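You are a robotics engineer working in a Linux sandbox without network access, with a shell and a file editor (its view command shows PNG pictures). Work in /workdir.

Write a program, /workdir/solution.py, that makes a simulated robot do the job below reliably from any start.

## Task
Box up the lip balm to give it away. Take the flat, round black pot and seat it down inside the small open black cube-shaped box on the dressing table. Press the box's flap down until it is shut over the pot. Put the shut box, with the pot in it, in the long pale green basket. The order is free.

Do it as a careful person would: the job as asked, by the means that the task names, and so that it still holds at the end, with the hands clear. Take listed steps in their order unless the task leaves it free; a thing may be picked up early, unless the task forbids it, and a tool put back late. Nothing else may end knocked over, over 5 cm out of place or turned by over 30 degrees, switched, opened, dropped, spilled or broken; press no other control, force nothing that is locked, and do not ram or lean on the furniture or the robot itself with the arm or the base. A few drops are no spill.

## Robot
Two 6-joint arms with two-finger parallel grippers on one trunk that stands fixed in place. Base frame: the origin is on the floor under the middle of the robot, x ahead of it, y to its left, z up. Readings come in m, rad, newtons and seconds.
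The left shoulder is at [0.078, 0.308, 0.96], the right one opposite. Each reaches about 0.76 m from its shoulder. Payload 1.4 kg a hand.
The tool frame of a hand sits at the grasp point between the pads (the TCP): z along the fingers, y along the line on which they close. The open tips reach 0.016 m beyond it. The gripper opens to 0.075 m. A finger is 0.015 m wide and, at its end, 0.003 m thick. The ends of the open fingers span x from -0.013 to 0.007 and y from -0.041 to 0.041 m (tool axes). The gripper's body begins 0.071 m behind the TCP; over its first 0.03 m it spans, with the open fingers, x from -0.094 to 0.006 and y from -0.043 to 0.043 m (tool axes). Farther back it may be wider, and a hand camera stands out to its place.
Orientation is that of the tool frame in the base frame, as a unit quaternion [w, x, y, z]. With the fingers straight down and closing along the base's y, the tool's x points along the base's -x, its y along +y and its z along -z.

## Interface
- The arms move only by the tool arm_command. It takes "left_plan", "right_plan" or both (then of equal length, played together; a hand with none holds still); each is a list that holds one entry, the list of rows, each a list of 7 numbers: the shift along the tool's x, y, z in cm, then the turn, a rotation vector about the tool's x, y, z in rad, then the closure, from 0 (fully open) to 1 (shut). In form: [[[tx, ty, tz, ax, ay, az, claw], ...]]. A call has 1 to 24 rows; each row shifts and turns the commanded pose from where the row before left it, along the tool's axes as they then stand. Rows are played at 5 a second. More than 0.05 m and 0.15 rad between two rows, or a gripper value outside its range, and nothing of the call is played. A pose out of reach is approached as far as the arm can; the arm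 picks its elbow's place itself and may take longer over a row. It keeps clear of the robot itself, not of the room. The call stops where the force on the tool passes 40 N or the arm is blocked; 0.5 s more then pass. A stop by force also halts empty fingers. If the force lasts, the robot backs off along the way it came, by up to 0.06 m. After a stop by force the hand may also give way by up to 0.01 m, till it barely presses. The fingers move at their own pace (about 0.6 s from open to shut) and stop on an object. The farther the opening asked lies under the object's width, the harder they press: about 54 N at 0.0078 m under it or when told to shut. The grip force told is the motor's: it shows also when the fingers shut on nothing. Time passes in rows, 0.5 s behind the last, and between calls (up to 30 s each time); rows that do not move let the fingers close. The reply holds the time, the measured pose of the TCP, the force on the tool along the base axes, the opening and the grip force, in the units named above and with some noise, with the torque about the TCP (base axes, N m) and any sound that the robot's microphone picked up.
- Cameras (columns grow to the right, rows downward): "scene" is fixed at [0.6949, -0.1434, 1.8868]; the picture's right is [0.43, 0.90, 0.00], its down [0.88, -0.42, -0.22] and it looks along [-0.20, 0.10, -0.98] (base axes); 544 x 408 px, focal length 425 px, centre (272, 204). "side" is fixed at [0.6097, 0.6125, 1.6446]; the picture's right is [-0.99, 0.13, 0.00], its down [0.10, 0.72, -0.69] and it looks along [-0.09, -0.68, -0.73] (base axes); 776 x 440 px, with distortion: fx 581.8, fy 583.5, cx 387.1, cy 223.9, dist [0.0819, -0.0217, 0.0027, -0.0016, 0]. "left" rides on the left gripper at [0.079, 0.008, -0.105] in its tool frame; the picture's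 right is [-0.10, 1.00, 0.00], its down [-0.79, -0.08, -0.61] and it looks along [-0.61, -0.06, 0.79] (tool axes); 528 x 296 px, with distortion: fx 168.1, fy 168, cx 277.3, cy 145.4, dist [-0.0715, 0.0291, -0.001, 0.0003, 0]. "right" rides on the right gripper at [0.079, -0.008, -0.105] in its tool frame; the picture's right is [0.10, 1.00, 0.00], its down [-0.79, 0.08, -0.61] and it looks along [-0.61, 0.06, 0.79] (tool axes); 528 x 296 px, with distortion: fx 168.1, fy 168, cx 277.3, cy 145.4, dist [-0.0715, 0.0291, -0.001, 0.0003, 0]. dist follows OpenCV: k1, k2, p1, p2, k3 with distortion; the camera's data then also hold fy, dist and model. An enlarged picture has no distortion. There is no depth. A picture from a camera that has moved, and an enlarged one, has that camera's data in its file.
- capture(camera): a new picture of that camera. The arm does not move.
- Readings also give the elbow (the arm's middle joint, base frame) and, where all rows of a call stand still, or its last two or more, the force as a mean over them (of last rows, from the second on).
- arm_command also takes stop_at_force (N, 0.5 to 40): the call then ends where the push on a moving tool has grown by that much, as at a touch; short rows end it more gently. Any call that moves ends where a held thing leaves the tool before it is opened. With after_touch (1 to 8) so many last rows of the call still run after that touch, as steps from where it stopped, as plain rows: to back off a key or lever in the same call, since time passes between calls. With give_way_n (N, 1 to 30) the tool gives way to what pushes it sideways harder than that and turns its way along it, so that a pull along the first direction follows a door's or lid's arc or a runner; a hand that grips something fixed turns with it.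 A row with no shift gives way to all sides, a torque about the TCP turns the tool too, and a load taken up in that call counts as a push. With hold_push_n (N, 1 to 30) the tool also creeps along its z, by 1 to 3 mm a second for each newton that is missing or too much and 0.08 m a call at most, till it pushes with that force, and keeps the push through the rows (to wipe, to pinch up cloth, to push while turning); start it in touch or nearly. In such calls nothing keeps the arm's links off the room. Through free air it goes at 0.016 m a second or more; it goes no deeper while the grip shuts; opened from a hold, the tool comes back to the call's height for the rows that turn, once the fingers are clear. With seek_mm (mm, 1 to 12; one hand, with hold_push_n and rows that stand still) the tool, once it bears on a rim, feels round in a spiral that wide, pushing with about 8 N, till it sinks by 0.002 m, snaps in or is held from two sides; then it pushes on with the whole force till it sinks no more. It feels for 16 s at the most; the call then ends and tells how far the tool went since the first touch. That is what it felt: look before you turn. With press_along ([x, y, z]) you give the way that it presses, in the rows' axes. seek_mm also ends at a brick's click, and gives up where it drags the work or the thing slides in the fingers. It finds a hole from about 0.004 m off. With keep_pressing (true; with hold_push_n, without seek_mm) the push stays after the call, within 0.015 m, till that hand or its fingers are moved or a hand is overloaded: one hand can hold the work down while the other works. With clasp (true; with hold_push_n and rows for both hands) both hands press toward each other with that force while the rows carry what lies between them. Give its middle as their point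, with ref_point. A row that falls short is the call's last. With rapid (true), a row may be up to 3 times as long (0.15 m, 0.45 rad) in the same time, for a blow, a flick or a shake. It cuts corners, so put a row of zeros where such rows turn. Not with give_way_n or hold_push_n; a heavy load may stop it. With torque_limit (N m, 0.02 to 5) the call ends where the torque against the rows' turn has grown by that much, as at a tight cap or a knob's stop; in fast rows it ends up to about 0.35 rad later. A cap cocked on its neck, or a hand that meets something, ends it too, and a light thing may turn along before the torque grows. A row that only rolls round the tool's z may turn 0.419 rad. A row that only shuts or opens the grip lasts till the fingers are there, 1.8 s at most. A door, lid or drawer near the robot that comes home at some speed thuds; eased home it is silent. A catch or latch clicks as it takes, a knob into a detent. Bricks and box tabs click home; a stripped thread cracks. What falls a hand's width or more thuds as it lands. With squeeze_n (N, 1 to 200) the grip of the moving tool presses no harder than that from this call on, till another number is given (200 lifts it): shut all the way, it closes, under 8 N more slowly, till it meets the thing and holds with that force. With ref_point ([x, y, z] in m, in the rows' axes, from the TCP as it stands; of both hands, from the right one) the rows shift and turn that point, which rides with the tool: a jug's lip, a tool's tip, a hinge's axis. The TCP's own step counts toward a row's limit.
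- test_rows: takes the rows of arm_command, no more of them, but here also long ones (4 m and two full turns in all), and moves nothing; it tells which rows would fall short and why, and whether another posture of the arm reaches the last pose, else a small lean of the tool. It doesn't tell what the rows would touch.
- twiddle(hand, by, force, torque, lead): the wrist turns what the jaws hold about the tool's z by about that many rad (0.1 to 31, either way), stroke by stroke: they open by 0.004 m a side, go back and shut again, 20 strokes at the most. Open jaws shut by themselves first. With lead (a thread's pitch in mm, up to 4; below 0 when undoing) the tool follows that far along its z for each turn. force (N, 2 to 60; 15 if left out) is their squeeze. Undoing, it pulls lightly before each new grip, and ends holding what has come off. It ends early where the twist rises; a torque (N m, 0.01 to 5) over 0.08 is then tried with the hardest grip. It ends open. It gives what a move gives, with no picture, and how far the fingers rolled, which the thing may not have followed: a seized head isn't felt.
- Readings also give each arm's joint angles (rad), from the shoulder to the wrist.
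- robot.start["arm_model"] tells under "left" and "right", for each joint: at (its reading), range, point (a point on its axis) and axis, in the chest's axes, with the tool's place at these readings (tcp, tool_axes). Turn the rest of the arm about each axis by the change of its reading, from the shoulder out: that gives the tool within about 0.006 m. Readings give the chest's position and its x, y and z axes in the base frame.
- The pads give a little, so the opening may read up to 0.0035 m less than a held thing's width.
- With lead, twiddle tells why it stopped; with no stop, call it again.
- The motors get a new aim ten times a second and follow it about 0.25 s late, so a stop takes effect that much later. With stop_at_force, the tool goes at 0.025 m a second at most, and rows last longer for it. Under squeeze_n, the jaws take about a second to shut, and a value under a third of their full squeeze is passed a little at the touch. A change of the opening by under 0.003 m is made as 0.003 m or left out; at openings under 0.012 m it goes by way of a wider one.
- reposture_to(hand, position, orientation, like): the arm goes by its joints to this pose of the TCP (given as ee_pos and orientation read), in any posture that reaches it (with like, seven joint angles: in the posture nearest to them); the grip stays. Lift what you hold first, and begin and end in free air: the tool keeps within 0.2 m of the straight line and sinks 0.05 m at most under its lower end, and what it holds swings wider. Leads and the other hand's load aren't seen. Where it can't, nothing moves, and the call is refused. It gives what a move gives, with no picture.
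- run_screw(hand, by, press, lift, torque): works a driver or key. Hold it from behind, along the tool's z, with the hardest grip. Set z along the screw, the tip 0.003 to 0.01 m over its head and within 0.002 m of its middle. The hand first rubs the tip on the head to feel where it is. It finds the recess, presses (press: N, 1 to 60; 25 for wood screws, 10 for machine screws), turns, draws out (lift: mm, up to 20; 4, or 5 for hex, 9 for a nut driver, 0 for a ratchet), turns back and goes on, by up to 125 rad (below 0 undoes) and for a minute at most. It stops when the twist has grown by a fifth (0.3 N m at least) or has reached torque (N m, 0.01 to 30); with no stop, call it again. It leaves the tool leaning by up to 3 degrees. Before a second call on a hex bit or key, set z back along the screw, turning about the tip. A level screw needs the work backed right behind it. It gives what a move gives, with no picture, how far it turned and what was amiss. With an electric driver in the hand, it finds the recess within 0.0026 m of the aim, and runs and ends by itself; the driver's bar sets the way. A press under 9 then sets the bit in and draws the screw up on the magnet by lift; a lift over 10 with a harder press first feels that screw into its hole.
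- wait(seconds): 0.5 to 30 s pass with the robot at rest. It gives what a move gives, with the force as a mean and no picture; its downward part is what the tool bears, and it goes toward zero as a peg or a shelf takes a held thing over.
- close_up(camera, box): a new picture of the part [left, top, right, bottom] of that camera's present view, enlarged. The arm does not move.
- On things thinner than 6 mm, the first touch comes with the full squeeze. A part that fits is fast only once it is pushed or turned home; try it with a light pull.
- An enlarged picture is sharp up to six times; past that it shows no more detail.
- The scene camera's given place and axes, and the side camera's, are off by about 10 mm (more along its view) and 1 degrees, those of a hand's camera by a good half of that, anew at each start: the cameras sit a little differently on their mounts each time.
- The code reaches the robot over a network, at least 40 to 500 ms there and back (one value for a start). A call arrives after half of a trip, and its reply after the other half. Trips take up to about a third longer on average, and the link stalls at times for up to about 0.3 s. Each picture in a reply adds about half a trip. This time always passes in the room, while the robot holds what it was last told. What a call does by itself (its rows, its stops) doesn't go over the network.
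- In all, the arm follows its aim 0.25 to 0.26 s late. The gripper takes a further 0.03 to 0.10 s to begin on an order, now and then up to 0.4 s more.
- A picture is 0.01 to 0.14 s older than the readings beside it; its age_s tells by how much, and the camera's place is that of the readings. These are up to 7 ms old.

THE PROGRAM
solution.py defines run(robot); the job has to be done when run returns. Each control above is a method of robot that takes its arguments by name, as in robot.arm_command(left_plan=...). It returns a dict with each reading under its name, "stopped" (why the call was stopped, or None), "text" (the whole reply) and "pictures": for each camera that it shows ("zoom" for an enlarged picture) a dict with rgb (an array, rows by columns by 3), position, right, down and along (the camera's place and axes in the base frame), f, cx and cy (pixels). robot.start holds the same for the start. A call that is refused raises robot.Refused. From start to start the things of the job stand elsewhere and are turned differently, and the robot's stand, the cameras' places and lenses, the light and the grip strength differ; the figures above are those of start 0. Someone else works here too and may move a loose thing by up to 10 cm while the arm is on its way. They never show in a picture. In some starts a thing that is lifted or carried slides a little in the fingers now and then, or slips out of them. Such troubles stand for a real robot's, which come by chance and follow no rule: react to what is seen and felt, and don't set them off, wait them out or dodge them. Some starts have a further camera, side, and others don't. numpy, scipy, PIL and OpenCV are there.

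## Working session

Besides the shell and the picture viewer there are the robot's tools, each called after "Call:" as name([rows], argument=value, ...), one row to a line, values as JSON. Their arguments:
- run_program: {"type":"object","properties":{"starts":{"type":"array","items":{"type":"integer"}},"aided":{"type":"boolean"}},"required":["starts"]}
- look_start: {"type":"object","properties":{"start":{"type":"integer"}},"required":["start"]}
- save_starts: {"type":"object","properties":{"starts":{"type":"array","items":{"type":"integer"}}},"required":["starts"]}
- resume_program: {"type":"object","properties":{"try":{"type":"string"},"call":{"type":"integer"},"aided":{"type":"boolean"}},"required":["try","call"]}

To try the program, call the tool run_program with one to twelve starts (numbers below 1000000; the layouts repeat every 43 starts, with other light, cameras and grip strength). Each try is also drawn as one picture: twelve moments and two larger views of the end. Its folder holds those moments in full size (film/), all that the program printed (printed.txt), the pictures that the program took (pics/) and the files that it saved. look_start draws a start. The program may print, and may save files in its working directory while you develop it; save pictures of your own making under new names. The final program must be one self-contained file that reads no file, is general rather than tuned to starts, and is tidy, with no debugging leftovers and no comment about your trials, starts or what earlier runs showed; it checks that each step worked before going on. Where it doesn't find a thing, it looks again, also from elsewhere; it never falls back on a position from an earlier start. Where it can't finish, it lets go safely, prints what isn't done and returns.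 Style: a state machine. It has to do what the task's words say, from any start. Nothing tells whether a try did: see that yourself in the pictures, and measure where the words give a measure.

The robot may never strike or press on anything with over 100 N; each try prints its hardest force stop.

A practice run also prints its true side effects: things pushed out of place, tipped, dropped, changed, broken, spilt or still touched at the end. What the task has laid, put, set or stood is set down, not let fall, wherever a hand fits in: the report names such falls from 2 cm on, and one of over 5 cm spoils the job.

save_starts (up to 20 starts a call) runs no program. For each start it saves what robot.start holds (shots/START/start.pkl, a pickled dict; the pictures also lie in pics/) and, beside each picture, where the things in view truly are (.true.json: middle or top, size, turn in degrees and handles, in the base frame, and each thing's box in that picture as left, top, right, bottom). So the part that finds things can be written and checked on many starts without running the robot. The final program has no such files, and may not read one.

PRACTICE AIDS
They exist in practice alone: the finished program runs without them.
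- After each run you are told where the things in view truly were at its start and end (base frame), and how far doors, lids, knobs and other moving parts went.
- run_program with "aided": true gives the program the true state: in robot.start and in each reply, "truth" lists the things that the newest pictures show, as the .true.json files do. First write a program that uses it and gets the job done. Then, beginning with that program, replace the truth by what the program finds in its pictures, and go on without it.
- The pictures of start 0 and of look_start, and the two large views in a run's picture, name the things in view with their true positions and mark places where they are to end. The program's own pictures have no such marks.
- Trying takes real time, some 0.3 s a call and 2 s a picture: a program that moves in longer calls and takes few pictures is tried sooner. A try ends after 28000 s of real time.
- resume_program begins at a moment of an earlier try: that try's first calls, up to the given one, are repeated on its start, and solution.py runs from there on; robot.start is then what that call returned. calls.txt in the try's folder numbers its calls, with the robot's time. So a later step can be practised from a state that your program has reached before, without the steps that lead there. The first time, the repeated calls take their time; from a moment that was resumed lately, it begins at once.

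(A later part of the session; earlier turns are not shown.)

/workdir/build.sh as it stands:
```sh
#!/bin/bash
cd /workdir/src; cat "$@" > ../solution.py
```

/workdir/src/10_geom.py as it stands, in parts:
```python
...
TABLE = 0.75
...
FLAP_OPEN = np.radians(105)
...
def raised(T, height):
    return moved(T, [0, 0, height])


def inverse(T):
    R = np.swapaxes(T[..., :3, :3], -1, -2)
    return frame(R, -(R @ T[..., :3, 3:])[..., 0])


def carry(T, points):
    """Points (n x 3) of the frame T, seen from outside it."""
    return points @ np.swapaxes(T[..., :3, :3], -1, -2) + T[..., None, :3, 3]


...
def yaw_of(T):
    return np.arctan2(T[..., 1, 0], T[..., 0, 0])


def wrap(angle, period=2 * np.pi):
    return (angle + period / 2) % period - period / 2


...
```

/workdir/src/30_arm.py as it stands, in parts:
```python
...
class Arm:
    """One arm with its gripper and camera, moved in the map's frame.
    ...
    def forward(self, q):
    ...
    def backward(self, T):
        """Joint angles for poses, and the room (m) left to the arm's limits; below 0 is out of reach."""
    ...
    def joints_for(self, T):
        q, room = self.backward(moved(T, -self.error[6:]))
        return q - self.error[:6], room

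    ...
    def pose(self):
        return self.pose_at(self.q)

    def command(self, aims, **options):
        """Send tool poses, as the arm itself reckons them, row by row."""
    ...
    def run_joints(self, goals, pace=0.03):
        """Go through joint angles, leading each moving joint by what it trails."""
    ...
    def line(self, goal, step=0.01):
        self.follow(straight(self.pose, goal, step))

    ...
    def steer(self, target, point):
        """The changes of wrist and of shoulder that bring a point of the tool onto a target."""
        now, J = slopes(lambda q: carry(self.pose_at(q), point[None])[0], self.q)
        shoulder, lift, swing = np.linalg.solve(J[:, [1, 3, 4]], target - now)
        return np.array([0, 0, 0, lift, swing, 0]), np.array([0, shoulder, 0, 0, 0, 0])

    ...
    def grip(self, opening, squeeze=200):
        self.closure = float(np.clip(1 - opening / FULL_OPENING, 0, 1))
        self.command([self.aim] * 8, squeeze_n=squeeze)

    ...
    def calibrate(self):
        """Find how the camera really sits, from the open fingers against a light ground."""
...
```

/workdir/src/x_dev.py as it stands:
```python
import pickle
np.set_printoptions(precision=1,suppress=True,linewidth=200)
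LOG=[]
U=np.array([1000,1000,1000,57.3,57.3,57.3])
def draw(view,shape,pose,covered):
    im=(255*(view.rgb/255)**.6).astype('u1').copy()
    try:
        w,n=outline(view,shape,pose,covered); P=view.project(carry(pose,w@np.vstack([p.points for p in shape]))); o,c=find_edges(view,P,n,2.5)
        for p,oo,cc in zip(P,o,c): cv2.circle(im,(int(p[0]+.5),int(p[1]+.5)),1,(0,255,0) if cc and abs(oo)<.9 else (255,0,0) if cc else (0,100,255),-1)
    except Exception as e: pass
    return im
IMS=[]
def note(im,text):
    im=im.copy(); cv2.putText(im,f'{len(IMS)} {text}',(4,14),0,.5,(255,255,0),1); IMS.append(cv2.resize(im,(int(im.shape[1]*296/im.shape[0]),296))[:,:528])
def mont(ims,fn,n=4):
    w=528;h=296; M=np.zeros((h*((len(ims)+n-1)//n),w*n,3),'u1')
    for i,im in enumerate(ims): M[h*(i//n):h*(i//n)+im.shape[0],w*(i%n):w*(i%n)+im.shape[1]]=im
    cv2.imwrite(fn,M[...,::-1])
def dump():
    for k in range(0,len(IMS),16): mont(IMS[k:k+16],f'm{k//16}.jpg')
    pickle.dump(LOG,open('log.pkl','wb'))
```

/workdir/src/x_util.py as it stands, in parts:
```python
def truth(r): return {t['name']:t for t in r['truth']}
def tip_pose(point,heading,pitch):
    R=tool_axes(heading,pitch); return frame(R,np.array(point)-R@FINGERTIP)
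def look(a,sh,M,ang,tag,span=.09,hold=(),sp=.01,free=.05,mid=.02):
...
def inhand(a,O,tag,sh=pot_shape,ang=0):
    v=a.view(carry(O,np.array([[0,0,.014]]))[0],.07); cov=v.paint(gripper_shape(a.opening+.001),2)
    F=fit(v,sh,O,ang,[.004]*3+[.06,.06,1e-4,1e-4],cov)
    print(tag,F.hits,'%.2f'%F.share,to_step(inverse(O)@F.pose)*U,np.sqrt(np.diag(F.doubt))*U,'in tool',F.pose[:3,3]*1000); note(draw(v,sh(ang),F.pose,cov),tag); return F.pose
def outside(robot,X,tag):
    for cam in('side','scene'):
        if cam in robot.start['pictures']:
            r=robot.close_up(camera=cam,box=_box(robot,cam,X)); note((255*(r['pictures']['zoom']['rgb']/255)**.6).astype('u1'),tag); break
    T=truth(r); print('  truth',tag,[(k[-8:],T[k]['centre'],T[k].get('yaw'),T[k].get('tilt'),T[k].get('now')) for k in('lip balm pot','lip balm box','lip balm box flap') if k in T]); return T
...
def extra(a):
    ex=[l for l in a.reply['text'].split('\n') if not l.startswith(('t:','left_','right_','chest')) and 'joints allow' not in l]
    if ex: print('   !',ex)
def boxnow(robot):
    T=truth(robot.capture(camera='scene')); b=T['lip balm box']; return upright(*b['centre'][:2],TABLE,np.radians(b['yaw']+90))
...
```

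```bash
cd /workdir; cat runs/010_start4/out.txt; echo; cat runs/010_start36/out.txt | cut -c1-230
```

```text
cal 180 0.728744939271255 [ 0.1  1.5  1.3 -0.4 -0.4 -0. ]
pot far 88 0.96 fl 0 [ -3.    3.6 -14.2   0.6   1.    0. ] [0.8 0.2 0.6] True creep [0. 0. 0.]
pot hover 94 0.68 fl 0 [ 4.5 -3.8  3.6 -0.6  1.4  0. ] [0.4 0.1 0.2] True creep [0. 0. 0.]
    nudge [6.3 0.  0. ] got [ 1.3  3.9 -4.7 -0.5  0.4  1. ] lead [ 1.5 16.4 -9.  -0.8  1.3  4.6]
    nudge [0.  5.6 4.3] got [ 0.3 -0.4  1.7  1.3  6.   2.4] lead [  1.3  16.8 -10.7  12.3   3.2   2.2]
    nudge [3.9 0.  0. ] got [-0.3  1.1  0.2  0.5 -0.1 -0.1] lead [  1.5  19.2 -11.   11.8   3.3   2.3]
pot at 3 0.02 fl 0 [-11.2   0.6   8.6  -0.8   0.1   0. ] [8.5 2.2 5.3] True creep [0. 0. 0.]
grasp err [ 1.1  1.7 -0.1  0.4 -0.1  0.1]

cal 188 0.7800829875518672 [-2.1  1.3  2.7  0.5  0.2  0.3]
pot far 89 0.97 fl 0 [ -1.6  -1.7 -10.3   0.5   0.7  -0. ] [0.9 0.2 0.6] True creep [0. 0. 0.]
pot hover 100 0.71 fl 0 [3.3 5.  2.7 0.8 0.9 0. ] [0.4 0.1 0.2] True creep [0. 0. 0.]
    nudge [ 0.  -3.4 -2.8] got [  0.5   2.   -6.7 -10.7  -3.4  -0.3] lead [-4.  11.7 -6.5 -0.6 -4.4 -5. ]
    nudge [ 0.  17.1  1.9] got [-1.3  0.5  0.  12.1  5.7 -4.6] lead [-2.6 11.2 -6.5 13.   1.3 -0.3]
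    nudge [ 0.   4.7 -8.9] got [ -1.2   0.6  -0.6  14.6 -11.3   0.4] lead [-1.4 10.6 -5.9  3.1 -2.  -0.8]
    nudge [ 0.  -9.2 -0. ] got [-0.4  0.3 -2.  -8.9  0.1 -0.3] lead [-1.  10.3 -3.9 -3.5 -2.1 -0.5]
    nudge [6. 0. 0.] got [ 1.1  5.1  0.9 -6.2  0.1  0.5] lead [-2.1 14.9 -4.8  2.7 -2.2 -0.9]
    nudge [0.  7.5 0. ] got [-0.8  0.6 -0.7  4.5  1.   0.4] lead [-1.4 14.3 -4.   6.3 -3.1 -1.3]
    nudge [ 0.   4.1 -2.2] got [-0.2  1.7 -0.5  5.4 -0.1 -0. ] lead [-1.2 12.6 -3.5  5.  -4.1 -1.3]
pot at 4 0.03 fl 0 [ 0.7 -0.2  1.2 -0.   0.  -0. ] [16.9  5.1  9. ] True creep [0. 0. 0.]
grasp err [-1.3  0.7 -1.9 -0.1  0.6 -0.2]
lifted 114 0.93 [-1.3  0.5 -0.3  0.2  1.5  0. ] [0.4 0.1 0.2 0.3 0.4 0. ] in tool [16.7  0.1 31.1]
w 0.0363
box far 198 0.80 fl 105 [ 2.8  1.9  1.7 -0.2 -0.8 -0.8] [0.2 0.1 0.2] True creep [0. 0. 0.]
hinge rel -153.3244082425201
box 10 149 0.85 fl 105 [ 0.1  0.   0.2  0.2  0.7 -0.2] [0.2 0.1 0.2] True creep [0. 0. 0.]
off [ 3.1 -2.2  6. ] wrist [-25.7  -3.3]
    nudge [  0.  -25.7  -3.3] got [-0.3 12.3 -5.1 -7.6 -0.6 -0.1] lead [  0.1   6.1  -6.  -21.6  -6.8  -4. ]
    nudge [  0.  -12.8  -3.6] got [  0.3  -1.1   1.5 -12.4  -0.6  -2.2] lead [ -0.2   7.2  -7.4 -14.7  -9.9  -1.8]
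    nudge [ 0.  -1.9 -2.7] got [ -0.9   0.3  -0.2 -10.3  -4.    0.7] lead [ 0.6  6.9 -7.2 -6.  -7.7 -2.5]
    nudge [ 0.   8.7 -1. ] got [-0.4  0.8 -0.6 16.9 -4.3 -3. ] lead [ 1.   6.2 -6.6 -3.2 -4.4  0.6]
    nudge [ 0.  -7.6  1.2] got [-0.  -0.2 -0.3 -2.6  1.5  0.9] lead [  1.    6.3  -6.3 -11.    1.8  -0.3]
    nudge [ 0.  -4.7  0. ] got [ 0.6  0.6 -4.3 -2.  -0.2  0.1] lead [  0.4   5.8  -2.  -13.6   1.9  -0.3]
    nudge [0.  2.2 1.9] got [-0.2 -0.5 -0.2  8.6  1.1 -0.2] lead [ 0.7  6.3 -1.8 -3.3  2.9 -0.1]
box 10 156 0.89 fl 105 [-0.3 -0.9 -0.1  0.2 -0.2  0.2] [0.2 0.1 0.2] True creep [0. 0. 0.]
off [0.5 0.8 4. ] wrist [-5.9  4.8]
    nudge [ 0.  -5.9  4.8] got [  0.3   0.8   0.3 -13.8   6.5   1.6] lead [ 0.3  5.5 -2.1 -5.8  1.2 -1.7]
    nudge [ 0.   7.6 -0. ] got [ 1.2  0.2  2.9  7.5  4.2 -1.4] lead [-0.9  5.2 -5.   3.3 -3.1 -0.3]
    nudge [ 0.  -3.3 -1.2] got [-0.3 -0.4  0.2 -7.2 -1.1 -0.4] lead [-0.6  5.7 -5.2 -1.9 -4.6  0.1]
    nudge [ 0.   3.8 -1.2] got [-0.8  0.8 -0.2  6.3 -1.  -0.7] lead [ 0.2  4.9 -5.   0.8 -4.7  0.8]
    nudge [ 0.  -2.3 -2.6] got [-0.1 -0.4  0.3  0.2 -0.8  1.9] lead [ 0.2  5.3 -5.2 -5.8 -6.6 -1.1]
    nudge [ 0.  -2.9 -1.4] got [ 0.1  0.2 -0.3 -0.2  0.   0. ] lead [ 0.2  5.1 -4.9 -8.4 -8.  -1.1]
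    nudge [ 0.  -2.3 -1.3] got [ 0.1  0.3 -0.5  0.3  0.   0.1] lead [  0.    4.8  -4.4 -11.   -9.3  -1.1]
box 10 161 0.92 fl 105 [-0.1  0.4 -0.4  0.2 -0.1  0.2] [0.2 0.1 0.2] True creep [0. 0. 0.]
off [-0.4 -0.3  3.4] wrist [-3.7 -2.4]
    nudge [ 0.  -3.7 -2.4] got [  0.3  -0.6   2.6 -15.5  -4.3  -1.5] lead [-0.2  5.4 -7.   0.8 -7.1  0.3]
    nudge [0.  9.  2.3] got [ 0.2  0.1  0.5  6.5  2.4 -0.1] lead [-0.4  5.2 -7.5  5.7  1.8  0.4]
est [ 1.2 -0.8 45.3]
  truth hover [('balm pot', [0.542, -0.011, 0.807], -118.0, 1, None), ('balm box', [0.541, -0.01, 0.77], 84.0, 0, None), ('box flap', [0.515, -0.007, 0.813], None, None, 105.0)]
    nudge [14.4  0.   0. ] got [-0.8 15.  -0.8  5.4  0.2 -0.6] lead [ 0.3 14.3 -6.7  0.3  1.6  1. ]
in 4 159 0.84 fl 106 [-0.  -0.3  1.4  0.   3.9  0.1] [0.1 0.1 0.2] False creep [0. 0. 0.]
off [ 0.8 -1.  -6.4]
    nudge [ 0.  -9.2 -2.6] got [ 0.5  2.5  0.6 -7.3 -5.7 -0.6] lead [-0.2 11.8 -7.2 -5.1 -4.   1.6]
    nudge [ 0.  -2.5  4.5] got [-1.1  1.3 -0.8 -2.9  6.1  1.1] lead [ 0.9 10.4 -6.4 -4.7  0.4  0.6]
    nudge [ 0.   0.  -4.6] got [ 3.  -0.1 -0.5  0.2  1.1  0.1] lead [-2.  10.5 -5.9 -4.9 -9.7  0.5]
    nudge [3.2 0.  0. ] got [-2.2  3.8  0.3  1.2 -2.1 -0.2] lead [ 0.1 13.6 -6.3 -6.1 -7.6  0.7]
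in 9 159 0.83 fl 108 [-0.9  0.2  0.3 -0.1  3.2 -0.8] [0.1 0.1 0.1] True creep [0. 0. 0.]
off [ 0.3 -0.5 -9.7]
est [-0.2  0.5 31.9]
  truth in [('balm pot', [0.54, -0.009, 0.795], -118.0, 1, None), ('balm box', [0.54, -0.01, 0.772], 83.0, 5, None), ('box flap', [0.51, -0.007, 0.812], None, None, 107.8)]
    nudge [  0.   19.6 -12.6] got [  0.5   1.8   1.1  16.3 -15.1   0.1] lead [-0.3 11.8 -7.4  9.  -6.5  0.6]
drag 162 0.83 fl 108 [ 0.6  0.5  2.5 -0.2  8.4 -0.2] [0.1 0.1 0.1] False creep [0. 0. 0.]
DRAG 5 0 off [  4.3  -0.1 -14.9]
    nudge [  0.  -28.1  19.4] got [ -0.4   0.7   0.4 -30.9  18.   -0.1] lead [ 0.  11.1 -7.8 -2.   3.4  0.7]
drag 153 0.79 fl 110 [-2.2  0.1 -2.9 -0.1 -1.5 -1.7] [0.1 0.1 0.1] True creep [0. 0. 0.]
DRAG -5 0 off [-1.9 -0.4 -9.5]
    nudge [  0.   -0.  -29.1] got [  0.6   0.3  -1.2   1.1 -25.8   0.3] lead [-0.5 10.8 -6.7 -3.  -9.8  0.4]
drag 182 0.71 fl 110 [-0.2  3.   0.2  0.3 -0.9 -4.2] [0.1 0.1 0.1] True creep [0. 0. 0.]
DRAG 0 5 off [ 0.5  1.6 -9.5]
    nudge [ 0.  10.9 32.1] got [-0.6 -0.   1.  19.1 29.8 -0.6] lead [ 0.1 10.8 -7.7  0.7  5.8  1. ]
    nudge [ 0.  -9.8  0. ] got [ 0.8  2.  -2.4  0.   1.7  0.5] lead [ -0.7   8.8  -5.3 -13.    4.1   0.5]
    nudge [ 0.  -7.2  0. ] got [  0.1   1.3  -0.5 -15.5   0.4  -0.7] lead [-0.8  7.6 -4.8 -4.7  3.7  1.2]
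    nudge [0.  8.8 0. ] got [-0.5  0.9 -0.2 18.5 -0.1  0.7] lead [-0.3  6.6 -4.6 -6.6  3.8  0.4]
    nudge [ 0.  -9.4 -0. ] got [-0.8  0.9 -1.2 -7.2 -0.3 -1.1] lead [ 0.4  5.7 -3.5 -6.9  4.2  1.5]
drag 171 0.72 fl 111 [ 1.8 -5.5  0.1  0.  -0.5 -0.6] [0.1 0.1 0.1] True creep [0. 0. 0.]
DRAG 0 -5 off [ -0.3  -0.6 -13. ]
    nudge [ 0.  -4.4 -3.6] got [ 0.5 -0.4  0.2  0.6 -5.9  0. ] lead [ -0.    6.1  -3.7 -12.   -6.7   1.5]
    nudge [ 0.  -5.3  3.7] got [  0.    0.1   2.  -14.8   7.6   0.4] lead [-0.1  6.  -5.6 -2.4  1.8  1.1]
    nudge [ 0.   7.5 -3.7] got [-0.4 -0.4  3.1  0.9 -3.1  0.2] lead [ 0.3  6.4 -8.7  9.8 -7.4  1. ]
    nudge [ 0.   3.2 -1.7] got [0.7 0.  0.2 0.  0.  0.3] lead [-0.4  6.3 -8.9 13.  -9.1  0.6]
    nudge [4.8 0.  0. ] got [ 0.7  3.7 -0.1  6.7 -2.4  0.1] lead [-1.1 14.8 -8.9  6.3 -6.7  0.5]
    nudge [ 0.  -3.7  4.7] got [-0.   4.9 -1.8 -8.3  7.7  0.6] lead [-1.1  9.9 -7.1  1.4 -1.  -0.1]
    nudge [ 0.   6.5 -2.8] got [-1.3  0.8 -0.7 15.1 -7.1 -1.4] lead [ 0.2  9.1 -6.4  4.4 -4.8  1.3]
    nudge [ 0.  -7.8  0. ] got [-0.6  1.2 -3.3  2.9 -1.   0.7] lead [  0.9   7.9  -3.1 -13.9  -3.8   0.6]
    nudge [ 0.  -7.2 -0. ] got [ 1.8 -0.   0.3 -8.1  1.  -0.4] lead [ -0.9   7.9  -3.4 -13.   -4.8   1. ]
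    nudge [0.  0.  3.4] got [-0.   0.4 -0.3 -0.   6.9  0.4] lead [ -0.8   7.5  -3.2 -13.   -1.5   0.7]
    nudge [ 0.   0.  -3.5] got [-0.7 -0.2  0.5 -1.9 -3.3 -0.2] lead [ -0.1   7.7  -3.7 -11.1  -4.9   0.9]
    nudge [-3.8  0.   0. ] got [-0.6 -1.5  1.1 -7.8 -0.9 -0.3] lead [  0.5 -16.3  -4.8  -3.3  -4.    1.2]
    nudge [ 0.   8.8 -3.2] got [ 1.  -0.4  0.3 15.3  0.3  1. ] lead [ -0.5 -15.9  -5.1  -2.1  -8.5   0.2]
    nudge [ 0.  -6.8 -0. ] got [ 0.1  0.6 -0.6 -8.7 -1.2 -0. ] lead [ -0.6 -16.4  -4.5 -11.1  -7.2   0.2]
low 172 0.72 fl 119 [ 1.8  0.5 -0.6  0.3 -3.5 -2.7] [0.2 0.1 0.1] False creep [0. 0. 0.]
off [ -1.1  -0.3 -16.6] -0.016010189893387428
  truth in [('balm pot', [0.54, -0.008, 0.787], -117.0, 2, None), ('balm box', [0.54, -0.008, 0.77], 76.0, 0, None), ('box flap', [0.509, -0.001, 0.811], None, None, 118.7)]
  truth released [('balm pot', [0.538, -0.003, 0.763], -118.0, 0, None), ('balm box', [0.539, -0.005, 0.77], 78.0, 0, None), ('box flap', [0.509, 0.002, 0.811], None, None, 118.8)]
box after 217 0.72 fl 118 [ 5.6 -3.2  0.6 -0.  -3.   1.5] [0.2 0.1 0.2] True creep [0. 0. 0.]
pitch 40.0
behind 193 0.75 fl 128 [-9.5 -2.7 -4.   0.3 -0.8  0.8] [0.3 0.1 0.2] True creep [0. 0. 0.]
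  truth arc 85 [('balm pot', [0.562, -0.007, 0.763], -118.0, 0, None), ('balm box', [0.563, -0.008, 0.77], 77.0, 0, None), ('box flap', [0.542, -0.004, 0.813], None, None, 92.7)]
[-4.0, 2.9, 0.3]
  truth arc 45 [('balm pot', [0.562, -0.007, 0.763], -118.0, 0, None), ('balm box', [0.563, -0.008, 0.77], 77.0, 0, None), ('box flap', [0.554, -0.006, 0.81], None, None, 58.9)]
[-5.0, 2.0, -0.4]
  truth arc 15 [('balm pot', [0.562, -0.007, 0.763], -118.0, 0, None), ('balm box', [0.563, -0.008, 0.77], 77.0, 0, None), ('box flap', [0.563, -0.008, 0.798], None, None, 18.2)]
[-5.4, 2.7, 1.2]
   ! ['heard: click']
0.004 [-14.7   1.7  45.7] [-2.2, 1.05, 2.28]
  truth press 0.004 [('balm pot', [0.562, -0.007, 0.763], -118.0, 0, None), ('balm box', [0.563, -0.008, 0.77], 77.0, 0, None), ('box flap', [0.563, -0.008, 0.791], None, None, -0.0)]
0 [-15.6  -0.2  45.4] [-6.66, 3.58, 1.92]
  truth press 0 [('balm pot', [0.562, -0.007, 0.763], -118.0, 0, None), ('balm box', [0.564, -0.008, 0.77], 77.0, 0, None), ('box flap', [0.564, -0.008, 0.791], None, None, -0.0)]
-0.004 [-19.8   2.6  45.3] [-4.93, 2.92, 2.73]
  truth press -0.004 [('balm pot', [0.564, -0.008, 0.763], -118.0, 0, None), ('balm box', [0.565, -0.009, 0.77], 77.0, 0, None), ('box flap', [0.565, -0.009, 0.791], None, None, -0.0)]
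-0.01 [-24.2   2.4  44.7] [1.95, -1.54, 3.86]
  truth press -0.01 [('balm pot', [0.568, -0.01, 0.763], -118.0, 0, None), ('balm box', [0.569, -0.012, 0.77], 77.0, 0, None), ('box flap', [0.569, -0.012, 0.791], None, None, -0.0)]
-0.02 [-26.7   5.3  44.4] [0.17, 0.07, 5.99]
  truth press -0.02 [('balm pot', [0.571, -0.012, 0.763], -118.0, 0, None), ('balm box', [0.572, -0.013, 0.77], 77.0, 0, None), ('box flap', [0.572, -0.013, 0.791], None, None, -0.0)]
  truth off [('balm pot', [0.571, -0.012, 0.763], -118.0, 0, None), ('balm box', [0.572, -0.013, 0.77], 77.0, 0, None), ('box flap', [0.572, -0.013, 0.791], None, None, -0.0)]
shut 234 0.76 fl -2 [-25.    4.6   4.3   0.1  -0.7  -0.7] [0.3 0.2 0.2] True creep [0. 0. 0.]
```

View /workdir/runs/010_start36/m1.jpg

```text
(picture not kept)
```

```bash
cd /workdir && cat > src/x_exp3.py <<'EOF'
NEU=np.array([0,2,-3,0,0,0])/1000
def raw(a,leads):
    q0=a.q; a.command(list(a.forward(np.array([q0+NEU+l for l in leads])))); return a.q-q0
def job(robot):
    rng=np.random.default_rng(1); T=truth(robot.start)
    a=Arm(robot,'left'); hd=-.45
    P=tip_pose([.57,.04,.87],hd,np.radians(38)); a.run_joints([a.joints_for(raised(P,.03))[0]]); a.line(P); qh=a.q.copy()
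    E=np.eye(6); out=[]
    for style in('step','ramp','pulse','pulse2'):
        for k in range(18):
            s=-np.sign(a.q[3]-qh[3]+1e-9); s5=-np.sign(a.q[4]-qh[4]+1e-9)
            if style=='step': m=[10,14,20][k%3]; L=[m]*3
            if style=='ramp': m=[10,14,20][k%3]; L=[m*.6,m*.7,m*.8,m*.9,m,m,m]
            if style=='pulse': m=[14,20,28][k%3]; L=[m,0,0]
            if style=='pulse2': m=[11,14,18][k%3]; L=[m,m,0,0]
            d=raw(a,[(E[3]*s+.6*E[4]*s5)*l/1000 for l in L]); out.append((style,m,d[3]*s*1000,d[4]*s5*1000,d[1]*1000,d[2]*1000,d[0]*1000))
    for style in('step','ramp','pulse','pulse2'):
        for m in sorted({o[1] for o in out if o[0]==style}):
            X=np.array([o[2:] for o in out if o[:2]==(style,m)]); print(style,m,'j4',X[:,0],'j5',X[:,1],'others',np.abs(X[:,2:]).max(0))
    for k in range(12):
        m=[20,26,32][k%3]; L=np.r_[np.linspace(10,m,4),m,m] if k<6 else [m]*3
        d=raw(a,[E[1]*l/1000 for l in L]); print('j2',m,d*1000); a.run_joints([qh])
    a.run_joints([a.home])
    a=Arm(robot,'right'); box=boxnow(robot); fl=FLAP_OPEN
    hd=np.arctan2(*(box[:2,3]-a.base[:2])[::-1]); d=np.array([np.cos(hd),np.sin(hd),0])
    a.run_joints([a.joints_for(tip_pose(box[:3,3]-.12*d+[0,0,.15],hd,np.radians(32)))[0]])
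    F=a.calibrate(); print('cal',F.hits,F.share); box=boxnow(robot)
    box,fl=look(a,box_shape,box,fl,'box far',.16,sp=.03,mid=.04)
    h2=hd+wrap(yaw_of(box)-hd,np.pi/2); print('heading rel',np.degrees(h2-hd),'hinge rel',np.degrees(wrap(yaw_of(box)-h2))); pitch=np.radians(35)
    G=lambda:tip_pose(box[:3,3]+[0,0,.026],h2,pitch)
    while a.joints_for(raised(G(),.07))[1]<.003: pitch+=.04
    print('pitch',np.degrees(pitch))
    a.line(raised(G(),.07),.02); a.line(raised(G(),.035)); box,fl=look(a,box_shape,box,fl,'hover',.1,sp=.02,mid=.035); outside(robot,box[:3,3],'hover')
    a.line(G(),.006); box,fl=look(a,box_shape,box,fl,'at',.1,mid=.035)
    O=inverse(a.pose)@box
    for sq in(5,8,12,20):
        a.grip(0,sq); extra(a); print('squeeze',sq,a.opening,a.reply['right_finger_force']); outside(robot,box[:3,3],'grip')
        if sq==5: a.line(raised(a.pose,.03)); O=inhand(a,O,'lifted',box_shape,fl)
    a.line(raised(a.pose,-.025),.005)
    for k in range(5):
        a.run_joints([a.q+E[1]*.008]) if 0 else a.command([raised(a.aim,-.004)]*3); print('down',((a.pose@O)[2,3]-TABLE)*1000,a.reply['right_mean force'])
    a.grip(.06); outside(robot,box[:3,3],'released'); a.line(raised(a.pose,.06)); outside(robot,box[:3,3],'off')
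EOF
./build.sh 10_geom.py 20_vision.py 30_arm.py x_dev.py x_util.py x_exp3.py
```

```text
(no output)
```

Call:
run_program(starts=[17,38], aided=true)

```text
start 17: the program ran to its end; ended at 194 s after 131 calls; force stops 0; side effects: none; picture: runs/011_start17/film.png
truly, at the start (base frame, m): lip balm pot middle [0.58, 0.2, 0.764], turned -90.0 degrees; lip balm box middle [0.493, -0.085, 0.77], turned -74.0 degrees; lip balm box flap middle [0.518, -0.078, 0.813], turned to 105.0 degrees (shut 0.0, open 170.0); give away basket top [0.676, -0.145, 0.752], turned 43.0 degrees; give away basket middle [0.676, -0.145, 0.778], turned 43.0 degrees; balm pot lid middle [0.58, 0.2, 0.774], turned -90.0 degrees; keep basket middle [0.58, 0.2, 0.778], turned -90.0 degrees
truly, at the end (base frame, m): lip balm pot middle [0.58, 0.2, 0.764], turned -90.0 degrees; lip balm box middle [0.5, -0.081, 0.77], turned -74.0 degrees; lip balm box flap middle [0.525, -0.074, 0.813], turned to 105.0 degrees (shut 0.0, open 170.0); give away basket top [0.676, -0.145, 0.752], turned 43.0 degrees; give away basket middle [0.676, -0.145, 0.778], turned 43.0 degrees; balm pot lid middle [0.58, 0.2, 0.774], turned -90.0 degrees; keep basket middle [0.58, 0.2, 0.778], turned -90.0 degrees; round liquid lipstick wand cap middle [0.76, 0.232, 0.758], turned -139.0 degrees; round liquid lipstick middle [0.746, 0.248, 0.758], turned -139.0 degrees
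truly, parts that move: lip balm box flap turns from 0 (shut) to 170 (open) degrees: 105 at the start, 105 to 105 on the way, 105 at the end; lipstick carton flap turns from 0 (shut) to 170 (open) degrees: -0 at the start, -0 to -0 on the way, -0 at the end; lipstick carton flap turns from 0 (shut) to 170 (open) degrees: -0 at the start, -0 to -0 on the way, -0 at the end; parcel scale tare button slides from 0 (shut) to 2 (open) mm: -0 at the start, -0 to -0 on the way, -0 at the end

start 38: the program ran to its end; ended at 224 s after 130 calls; force stops 0; side effects: none; picture: runs/011_start38/film.png
truly, at the start (base frame, m): lip balm pot middle [0.63, 0.15, 0.764], turned -90.0 degrees; lip balm box middle [0.549, -0.182, 0.77], turned 118.0 degrees; lip balm box flap middle [0.526, -0.194, 0.813], turned to 105.0 degrees (shut 0.0, open 170.0); give away basket top [0.755, -0.34, 0.752], turned 44.0 degrees
truly, at the end (base frame, m): lip balm pot middle [0.63, 0.15, 0.764], turned -90.0 degrees; lip balm box middle [0.557, -0.181, 0.77], turned 119.0 degrees; lip balm box flap middle [0.533, -0.193, 0.813], turned to 105.0 degrees (shut 0.0, open 170.0); give away basket top [0.755, -0.34, 0.752], turned 44.0 degrees; give away basket middle [0.755, -0.34, 0.778], turned 44.0 degrees; balm pot lid middle [0.63, 0.15, 0.774], turned -90.0 degrees; keep basket middle [0.63, 0.15, 0.778], turned -90.0 degrees; right unit top drawer middle [0.755, -0.49, 0.612], slid to 0.0 (shut 0.0, open 0.4); parcel scale tare button middle [0.979, -0.28, 0.769], slid to -0.0 (shut 0.0, open 0.002); round liquid lipstick wand cap middle [0.81, 0.182, 0.758], turned -139.0 degrees
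truly, parts that move: lip balm box flap turns from 0 (shut) to 170 (open) degrees: 105 at the start, 105 to 105 on the way, 105 at the end; right unit top drawer slides from 0 (shut) to 400 (open) mm: 0 at the start, 0 to 0 on the way, 0 at the end; parcel scale tare button slides from 0 (shut) to 2 (open) mm: -0 at the start, -0 to -0 on the way, -0 at the end
```

```bash
cd /workdir; cat runs/011_start17/out.txt | sed "s/('balm pot'[^)]*), //"| cut -c1-200; echo; cat runs/011_start38/out.txt | grep -v truth | cut -c1-200
```

```text
step 10 j4 [ 2.3  8.8 15.2  7.2 -0.2  0.9] j5 [1.2 3.6 5.9 2.6 1.  7.2] others [0.6 5.4 1.2]
step 14 j4 [12.2  7.6  0.7  8.5 12.3  9.1] j5 [5.7 6.7 2.3 0.  8.5 3.8] others [0.7 8.4 1. ]
step 20 j4 [10.4 19.2 10.6  8.6 17.2 12.3] j5 [ 9.8 10.7 10.  11.   9.2 11.5] others [0.7 5.  1.3]
ramp 10 j4 [ 8.8 11.1 17.4 13.3 20.6 14.3] j5 [ 1.7 -0.4  0.2  0.6  1.5  0.7] others [ 3.7 18.9  0.8]
ramp 14 j4 [ 6.8 11.3  6.7  8.6  9.6  0.7] j5 [1.  0.6 4.8 6.4 5.2 1.4] others [ 3.1 15.9  0.6]
ramp 20 j4 [20.6 15.4  5.2  5.2  8.9 15.7] j5 [ 4.4  6.   4.8 13.   7.6 11.4] others [ 6.5 16.7  1.6]
pulse 14 j4 [ 11.4 -10.4  -2.7   1.1  -1.8  -3.9] j5 [ 3.6 -0.1  4.6  5.4 -1.1  4.1] others [11.4 25.7  1.7]
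pulse 20 j4 [-3.   4.2 -8.8  3.1 -9.  -6.2] j5 [ 5.1  1.9 -0.6  4.9 -3.3  1.4] others [ 9.1 29.9  1.6]
pulse 28 j4 [ 0.2 -8.  -7.2 -7.4  0.  -5.5] j5 [ 3.3 -0.7  4.7  2.7  3.   2.5] others [10.2 24.6  1.3]
pulse2 11 j4 [ -5.7 -17.4 -90.3   0.2  26.5  15.1] j5 [ 1.   0.9  1.3  7.1 -3.3 -0.4] others [109.5 132.6   1.4]
pulse2 14 j4 [-15.8 -32.4  29.9  93.3   7.9  19.2] j5 [-1.6 -0.2  4.2 -0.1 -2.4 -1. ] others [73.9 95.9  1.1]
pulse2 18 j4 [-15.3 -30.1  -1.   39.5  16.4   3.8] j5 [-1.   0.   7.  -6.4  0.3 -3.2] others [49.1 75.4  1.9]
j2 20 [  0.1  25.5   8.8 -24.1  -1.4  -0.4]
j2 26 [ -1.8  25.   -6.1 -10.7  -3.1  -2.1]
j2 32 [ -1.8  26.3  -5.7 -13.5  -2.8  -0.8]
j2 20 [ -2.8  19.2  -5.  -13.1  -3.2   0.2]
j2 26 [ -0.9  23.2  -5.  -13.6  -2.4  -2. ]
j2 32 [ -0.7  28.6  -1.6 -14.7  -2.1   0.4]
j2 20 [ -2.4   8.    2.  -10.   -5.2  -2.3]
j2 26 [ -1.4  13.2   3.  -15.5  -0.8   0.6]
j2 32 [ -1.8  28.5 -12.   -6.   -2.8  -3.5]
j2 20 [-3.  18.  -4.3 -9.6 -7.1 -2.3]
j2 26 [ -1.4  25.9  -6.7 -12.8  -2.   -2.7]
j2 32 [ -0.7  25.6  -5.4 -12.5  -0.5  -0.7]
cal 195 0.826271186440678
box far 172 0.83 fl 106 [ 7.4  1.4  4.3 -0.6 -0.8 -0.8] [0.7 0.2 0.4] True creep [0. 0. 0.]
heading rel -10.458144957912818 hinge rel 0.0
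pitch 35.0
hover 221 0.99 fl 106 [-2.8  0.8 -0.6  0.1 -0.5 -0.2] [0.3 0.1 0.2] True creep [0. 0. 0.]
  truth hover [('balm box', [0.493, -0.085, 0.77], -74.0, 0, None), ('box flap', [0.518, -0.078, 0.813], None, None, 105.0)]
at 209 1.00 fl 106 [-0.9 -0.   0.4  0.  -0.1 -0.1] [0.3 0.1 0.1] True creep [0. 0. 0.]
squeeze 5 0.0422 6.2
  truth grip [('balm box', [0.493, -0.084, 0.77], -74.0, 0, None), ('box flap', [0.518, -0.077, 0.813], None, None, 105.0)]
lifted 86 0.83 [ 1.9  0.9 -0.8  0.2 -0.7  0. ] [0.3 0.1 0.1 0.2 0.7 0. ] in tool [19.8  0.1 36.3]
squeeze 8 0.0422 6.6
  truth grip [('balm box', [0.494, -0.083, 0.802], -74.0, 0, None), ('box flap', [0.519, -0.077, 0.844], None, None, 105.0)]
squeeze 12 0.0418 13.4
  truth grip [('balm box', [0.493, -0.084, 0.802], -74.0, 0, None), ('box flap', [0.519, -0.077, 0.845], None, None, 105.0)]
squeeze 20 0.0411 17.3
  truth grip [('balm box', [0.493, -0.084, 0.802], -74.0, 0, None), ('box flap', [0.519, -0.077, 0.845], None, None, 105.0)]
down 1.8227829092574144 [0.2, -0.14, 2.57]
down -1.2826830653466237 [0.0, -0.95, 2.54]
down -1.4001014447900806 [-0.22, -0.75, 4.11]
down -1.685688282814124 [-1.09, -0.51, 5.79]
down -1.8878430650451916 [-3.03, -1.7, 7.05]
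  truth released [('balm box', [0.5, -0.081, 0.77], -74.0, 0, None), ('box flap', [0.525, -0.074, 0.813], None, None, 105.0)]
  truth off [('balm box', [0.5, -0.081, 0.77], -74.0, 0, None), ('box flap', [0.525, -0.074, 0.813], None, None, 105.0)]

step 10 j4 [ 6.6  8.  11.8  6.9  7.4  8.4] j5 [2.  3.3 0.5 0.8 5.6 3.6] others [0.4 1.7 1. ]
step 14 j4 [ 8.4 12.6  3.  16.  10.5  8.1] j5 [2.  6.5 4.9 3.8 3.5 1.4] others [0.8 4.4 0.4]
step 20 j4 [ 7.  10.   8.6 11.2  9.5  9.6] j5 [13.5 11.   7.   9.9 12.4  9. ] others [0.6 4.3 1.6]
ramp 10 j4 [10.5 15.5  7.2  5.   6.4  2.4] j5 [2.2 2.5 2.1 8.  0.6 3.7] others [0.6 3.8 1. ]
ramp 14 j4 [11.9 13.  18.5 10.4  7.8  3.2] j5 [ 2.6  4.2  4.2  6.4  0.3 -0.6] others [0.7 5.  1.4]
ramp 20 j4 [13.9 12.2 12.8 13.9 15.8 15. ] j5 [5.1 9.3 5.5 6.4 9.6 6.3] others [0.5 5.  1.2]
pulse 14 j4 [ 2.1  1.2  0.2  7.  -0.6  7.3] j5 [4.9 0.3 0.4 2.1 1.3 1.7] others [0.7 3.8 1.8]
pulse 20 j4 [ 0.2  5.7 -0.8  1.5  3.8  5.9] j5 [9.4 5.5 2.1 3.1 5.2 1.1] others [0.5 2.2 2.4]
pulse 28 j4 [ 5.9  6.6 11.2  2.3  7.   6.5] j5 [ 4.3  3.9  6.3  2.5 -0.3  0.3] others [0.6 0.9 0.5]
pulse2 11 j4 [ 0.5 -0.  -1.   0.1 -8.2 -5. ] j5 [ 1.9 -1.1  1.1  0.   1.5 -0.5] others [1.3 6.7 2.1]
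pulse2 14 j4 [ 5.4  7.9  6.8 10.8 -0.4 -1.8] j5 [ 1.9 -0.7  2.5  2.  -0.3 -0.4] others [0.7 6.5 1.9]
pulse2 18 j4 [ 6.5 -4.5  8.3  2.2  1.1 -1.3] j5 [ 1.1 -0.   7.8 -1.8  1.3  4.8] others [1.2 8.6 2. ]
j2 20 [-0.   7.2  4.4 -8.2 -0.1  1.3]
j2 26 [ 1.9 14.1  1.7 -5.8  1.2 -0.2]
j2 32 [ 0.5 20.3  6.7 -6.6 -2.6 -0.5]
j2 20 [-0.2 11.7  2.  -3.6  1.8 -0.1]
j2 26 [ 1.4 15.8  0.3 -4.7  0.2  1.1]
j2 32 [-0.5 24.9  2.6 -4.7 -1.2 -0.8]
j2 20 [ 0.5  8.7 -1.5 -0.2 -1.8 -0.2]
j2 26 [-0.5  5.9  0.7 -5.4 -0.9  0.1]
j2 32 [ 0.4 15.7  0.4 -4.4 -0.5 -0.2]
j2 20 [ 1.   5.2  3.  -6.4  0.7  0.2]
j2 26 [ 0.8 13.8 -2.7  2.8 -2.5 -0.6]
j2 32 [  0.2  14.5   0.8 -10.1  -2.2  -0.1]
cal 188 0.8
box far 137 0.97 fl 105 [-0.6 -3.6 -5.  -0.8 -0.8  0.4] [0.7 0.2 0.6] True creep [0. 0. 0.]
heading rel 14.457189306075586 hinge rel -180.0
pitch 35.0
hover 217 1.00 fl 105 [ 0.5  2.4  0.9 -0.3 -0.1 -0.1] [0.2 0.1 0.1] True creep [0. 0. 0.]
at 164 0.99 fl 106 [ 0.  -0.1  0.1 -0.  -0.2 -0. ] [0.3 0.1 0.1] True creep [0. 0. 0.]
squeeze 5 0.0426 3.3
lifted 100 1.00 [-1.6 -0.3  0.2 -0.2  1.1 -0. ] [0.3 0.1 0.1 0.1 0.7 0. ] in tool [20.1  0.2 37.3]
squeeze 8 0.0418 7.2
squeeze 12 0.0417 9.5
squeeze 20 0.0398 16.6
down 0.548655091102912 [0.1, 0.31, 2.04]
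down -0.284553401940002 [-0.91, 0.2, 2.68]
down -0.4415862473013954 [-0.97, 0.14, 3.94]
down -0.8922858293708424 [-1.88, -0.15, 5.63]
down -1.008694923408493 [-2.03, -0.07, 6.1]
```

View /workdir/runs/011_start17/m0.jpg

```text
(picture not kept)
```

```bash
cd /workdir && cat > src/x_exp4.py <<'EOF'
def job(robot):
    rng=np.random.default_rng(1); print(robot.start['left_orientation'])
    a=Arm(robot,'left'); hd=-.45; E=np.eye(6); pt=np.array([.018,0,.031])
    P=tip_pose([.555,.04,.85],hd,np.radians(38)); print('room',a.joints_for(P)[1]); a.run_joints([a.joints_for(raised(P,.03))[0]]); a.line(P)
    tgt=carry(a.pose,pt[None])[0]; c=a.backward(a.aim)[0]-a.lead*[1,0,1,1,1,1]
    def send(L): a.command(list(a.forward(np.array(L))))
    def miss(): w,s=a.steer(tgt,pt); return np.r_[w[3]*.22,w[4]*.17,s[1]*.55]*1000
    for name,up,dn in(('fast',[.05]*3,[0]*3),('slow',[.05]*3,[.02,.015,.01,.005,0,0,0]),('big',[.04,.07,.07],[.04,.03,.02,.01,0,0,0])):
        rows=[]
        for k in range(9):
            send([c-E[1]*u for u in up]+[c-E[1]*u for u in dn]); m1=miss(); lead=(c-a.q)*1000
            send([c+E[1]*u for u in(.005,.01,.014,.014,.014)]); m2=miss()
            print(name,m1,m2-m1,lead); 
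            if k>=1: c=c+np.array([0,0,0,m1[0]/220,m1[1]/170,0])*.6
EOF
./build.sh 10_geom.py 20_vision.py 30_arm.py x_dev.py x_util.py x_exp4.py
```

```text
(no output)
```

Call:
run_program(starts=[17,38,5], aided=true)

```text
start 17: the program ran to its end; ended at 114 s after 56 calls; force stops 0; side effects: none; picture: runs/012_start17/film.png
truly, at the start (base frame, m): lip balm pot middle [0.58, 0.2, 0.764], turned -90.0 degrees; lip balm box middle [0.493, -0.085, 0.77], turned -74.0 degrees; lip balm box flap middle [0.518, -0.078, 0.813], turned to 105.0 degrees (shut 0.0, open 170.0); give away basket top [0.676, -0.145, 0.752], turned 43.0 degrees; give away basket middle [0.676, -0.145, 0.778], turned 43.0 degrees; balm pot lid middle [0.58, 0.2, 0.774], turned -90.0 degrees; keep basket middle [0.58, 0.2, 0.778], turned -90.0 degrees
truly, at the end (base frame, m): lip balm pot middle [0.58, 0.2, 0.764], turned -90.0 degrees; lip balm box middle [0.493, -0.085, 0.77], turned -74.0 degrees; lip balm box flap middle [0.518, -0.078, 0.813], turned to 105.0 degrees (shut 0.0, open 170.0); give away basket top [0.676, -0.145, 0.752], turned 43.0 degrees; balm pot lid middle [0.58, 0.2, 0.774], turned -90.0 degrees; keep basket middle [0.58, 0.2, 0.778], turned -90.0 degrees; give away basket middle [0.676, -0.145, 0.778], turned 43.0 degrees; round liquid lipstick middle [0.746, 0.248, 0.758], turned -139.0 degrees; round liquid lipstick wand cap middle [0.76, 0.232, 0.758], turned -139.0 degrees; swatch tile middle [0.885, 0.143, 0.753], turned 0.0 degrees; lipstick carton flap middle [0.759, 0.348, 0.832], turned to -0.0 degrees (shut 0.0, open 170.0); lipstick carton middle [0.759, 0.348, 0.792], turned -86.0 degrees; clear-topped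 lipstick cap middle [0.75, 0.37, 0.803], turned -86.0 degrees; lipstick carton flap middle [0.786, 0.35, 0.832], turned to -0.0 degrees (shut 0.0, open 170.0); lipstick carton middle [0.786, 0.35, 0.792], turned -86.0 degrees; clear-topped lipstick cap middle [0.749, 0.389, 0.803], turned -86.0 degrees
truly, parts that move: lip balm box flap turns from 0 (shut) to 170 (open) degrees: 105 at the start, 105 to 105 on the way, 105 at the end; lipstick carton flap turns from 0 (shut) to 170 (open) degrees: -0 at the start, -0 to -0 on the way, -0 at the end; lipstick carton flap turns from 0 (shut) to 170 (open) degrees: -0 at the start, -0 to -0 on the way, -0 at the end

start 38: the program ran to its end; ended at 128 s after 56 calls; force stops 0; side effects: none; picture: runs/012_start38/film.png
truly, at the start (base frame, m): lip balm pot middle [0.63, 0.15, 0.764], turned -90.0 degrees; lip balm box middle [0.549, -0.182, 0.77], turned 118.0 degrees; lip balm box flap middle [0.526, -0.194, 0.813], turned to 105.0 degrees (shut 0.0, open 170.0); give away basket top [0.755, -0.34, 0.752], turned 44.0 degrees
truly, at the end (base frame, m): lip balm pot middle [0.63, 0.15, 0.764], turned -90.0 degrees; lip balm box middle [0.549, -0.182, 0.77], turned 118.0 degrees; lip balm box flap middle [0.526, -0.194, 0.813], turned to 105.0 degrees (shut 0.0, open 170.0); give away basket top [0.755, -0.34, 0.752], turned 44.0 degrees; balm pot lid middle [0.63, 0.15, 0.774], turned -90.0 degrees; keep basket middle [0.63, 0.15, 0.778], turned -90.0 degrees; round liquid lipstick middle [0.796, 0.198, 0.758], turned -139.0 degrees; round liquid lipstick wand cap middle [0.81, 0.182, 0.758], turned -139.0 degrees; lipstick carton middle [0.809, 0.298, 0.792], turned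 -86.0 degrees; clear-topped lipstick cap middle [0.799, 0.32, 0.803], turned -86.0 degrees; clear-topped lipstick cap middle [0.799, 0.339, 0.803], turned -86.0 degrees; swatch tile middle [0.935, 0.093, 0.753], turned 0.0 degrees; clear-topped lipstick cap middle [0.796, 0.36, 0.803], turned -86.0 degrees; give away basket middle [0.755, -0.34, 0.778], turned 44.0 degrees
truly, parts that move: lip balm box flap turns from 0 (shut) to 170 (open) degrees: 105 at the start, 105 to 105 on the way, 105 at the end

start 5: the program ran to its end; ended at 119 s after 56 calls; force stops 0; side effects: none; picture: runs/012_start5/film.png
truly, at the start (base frame, m): lip balm pot middle [0.63, 0.2, 0.764], turned -90.0 degrees; lip balm box middle [0.69, -0.082, 0.77], turned -6.0 degrees; lip balm box flap middle [0.693, -0.056, 0.813], turned to 105.0 degrees (shut 0.0, open 170.0); give away basket top [0.642, -0.265, 0.752], turned 12.0 degrees; give away basket middle [0.642, -0.265, 0.778], turned 12.0 degrees
truly, at the end (base frame, m): lip balm pot middle [0.63, 0.2, 0.764], turned -90.0 degrees; lip balm box middle [0.69, -0.082, 0.77], turned -6.0 degrees; lip balm box flap middle [0.693, -0.056, 0.813], turned to 105.0 degrees (shut 0.0, open 170.0); give away basket top [0.642, -0.265, 0.752], turned 12.0 degrees; balm pot lid middle [0.63, 0.2, 0.774], turned -90.0 degrees; keep basket middle [0.63, 0.2, 0.778], turned -90.0 degrees; give away basket middle [0.642, -0.265, 0.778], turned 12.0 degrees; round liquid lipstick middle [0.796, 0.248, 0.758], turned -139.0 degrees; round liquid lipstick wand cap middle [0.81, 0.232, 0.758], turned -139.0 degrees; lipstick carton flap middle [0.809, 0.348, 0.832], turned to -0.0 degrees (shut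 0.0, open 170.0); lipstick carton middle [0.809, 0.348, 0.792], turned -86.0 degrees; swatch tile middle [0.935, 0.143, 0.753], turned 0.0 degrees; clear-topped lipstick cap middle [0.8, 0.37, 0.803], turned -86.0 degrees; lipstick carton flap middle [0.836, 0.35, 0.832], turned to -0.0 degrees (shut 0.0, open 170.0); lipstick carton middle [0.836, 0.35, 0.792], turned -86.0 degrees; clear-topped lipstick cap middle [0.799, 0.389, 0.803], turned -86.0 degrees
truly, parts that move: lip balm box flap turns from 0 (shut) to 170 (open) degrees: 105 at the start, 105 to 105 on the way, 105 at the end; lipstick carton flap turns from 0 (shut) to 170 (open) degrees: -0 at the start, -0 to -0 on the way, -0 at the end; lipstick carton flap turns from 0 (shut) to 170 (open) degrees: -0 at the start, -0 to -0 on the way, -0 at the end
```

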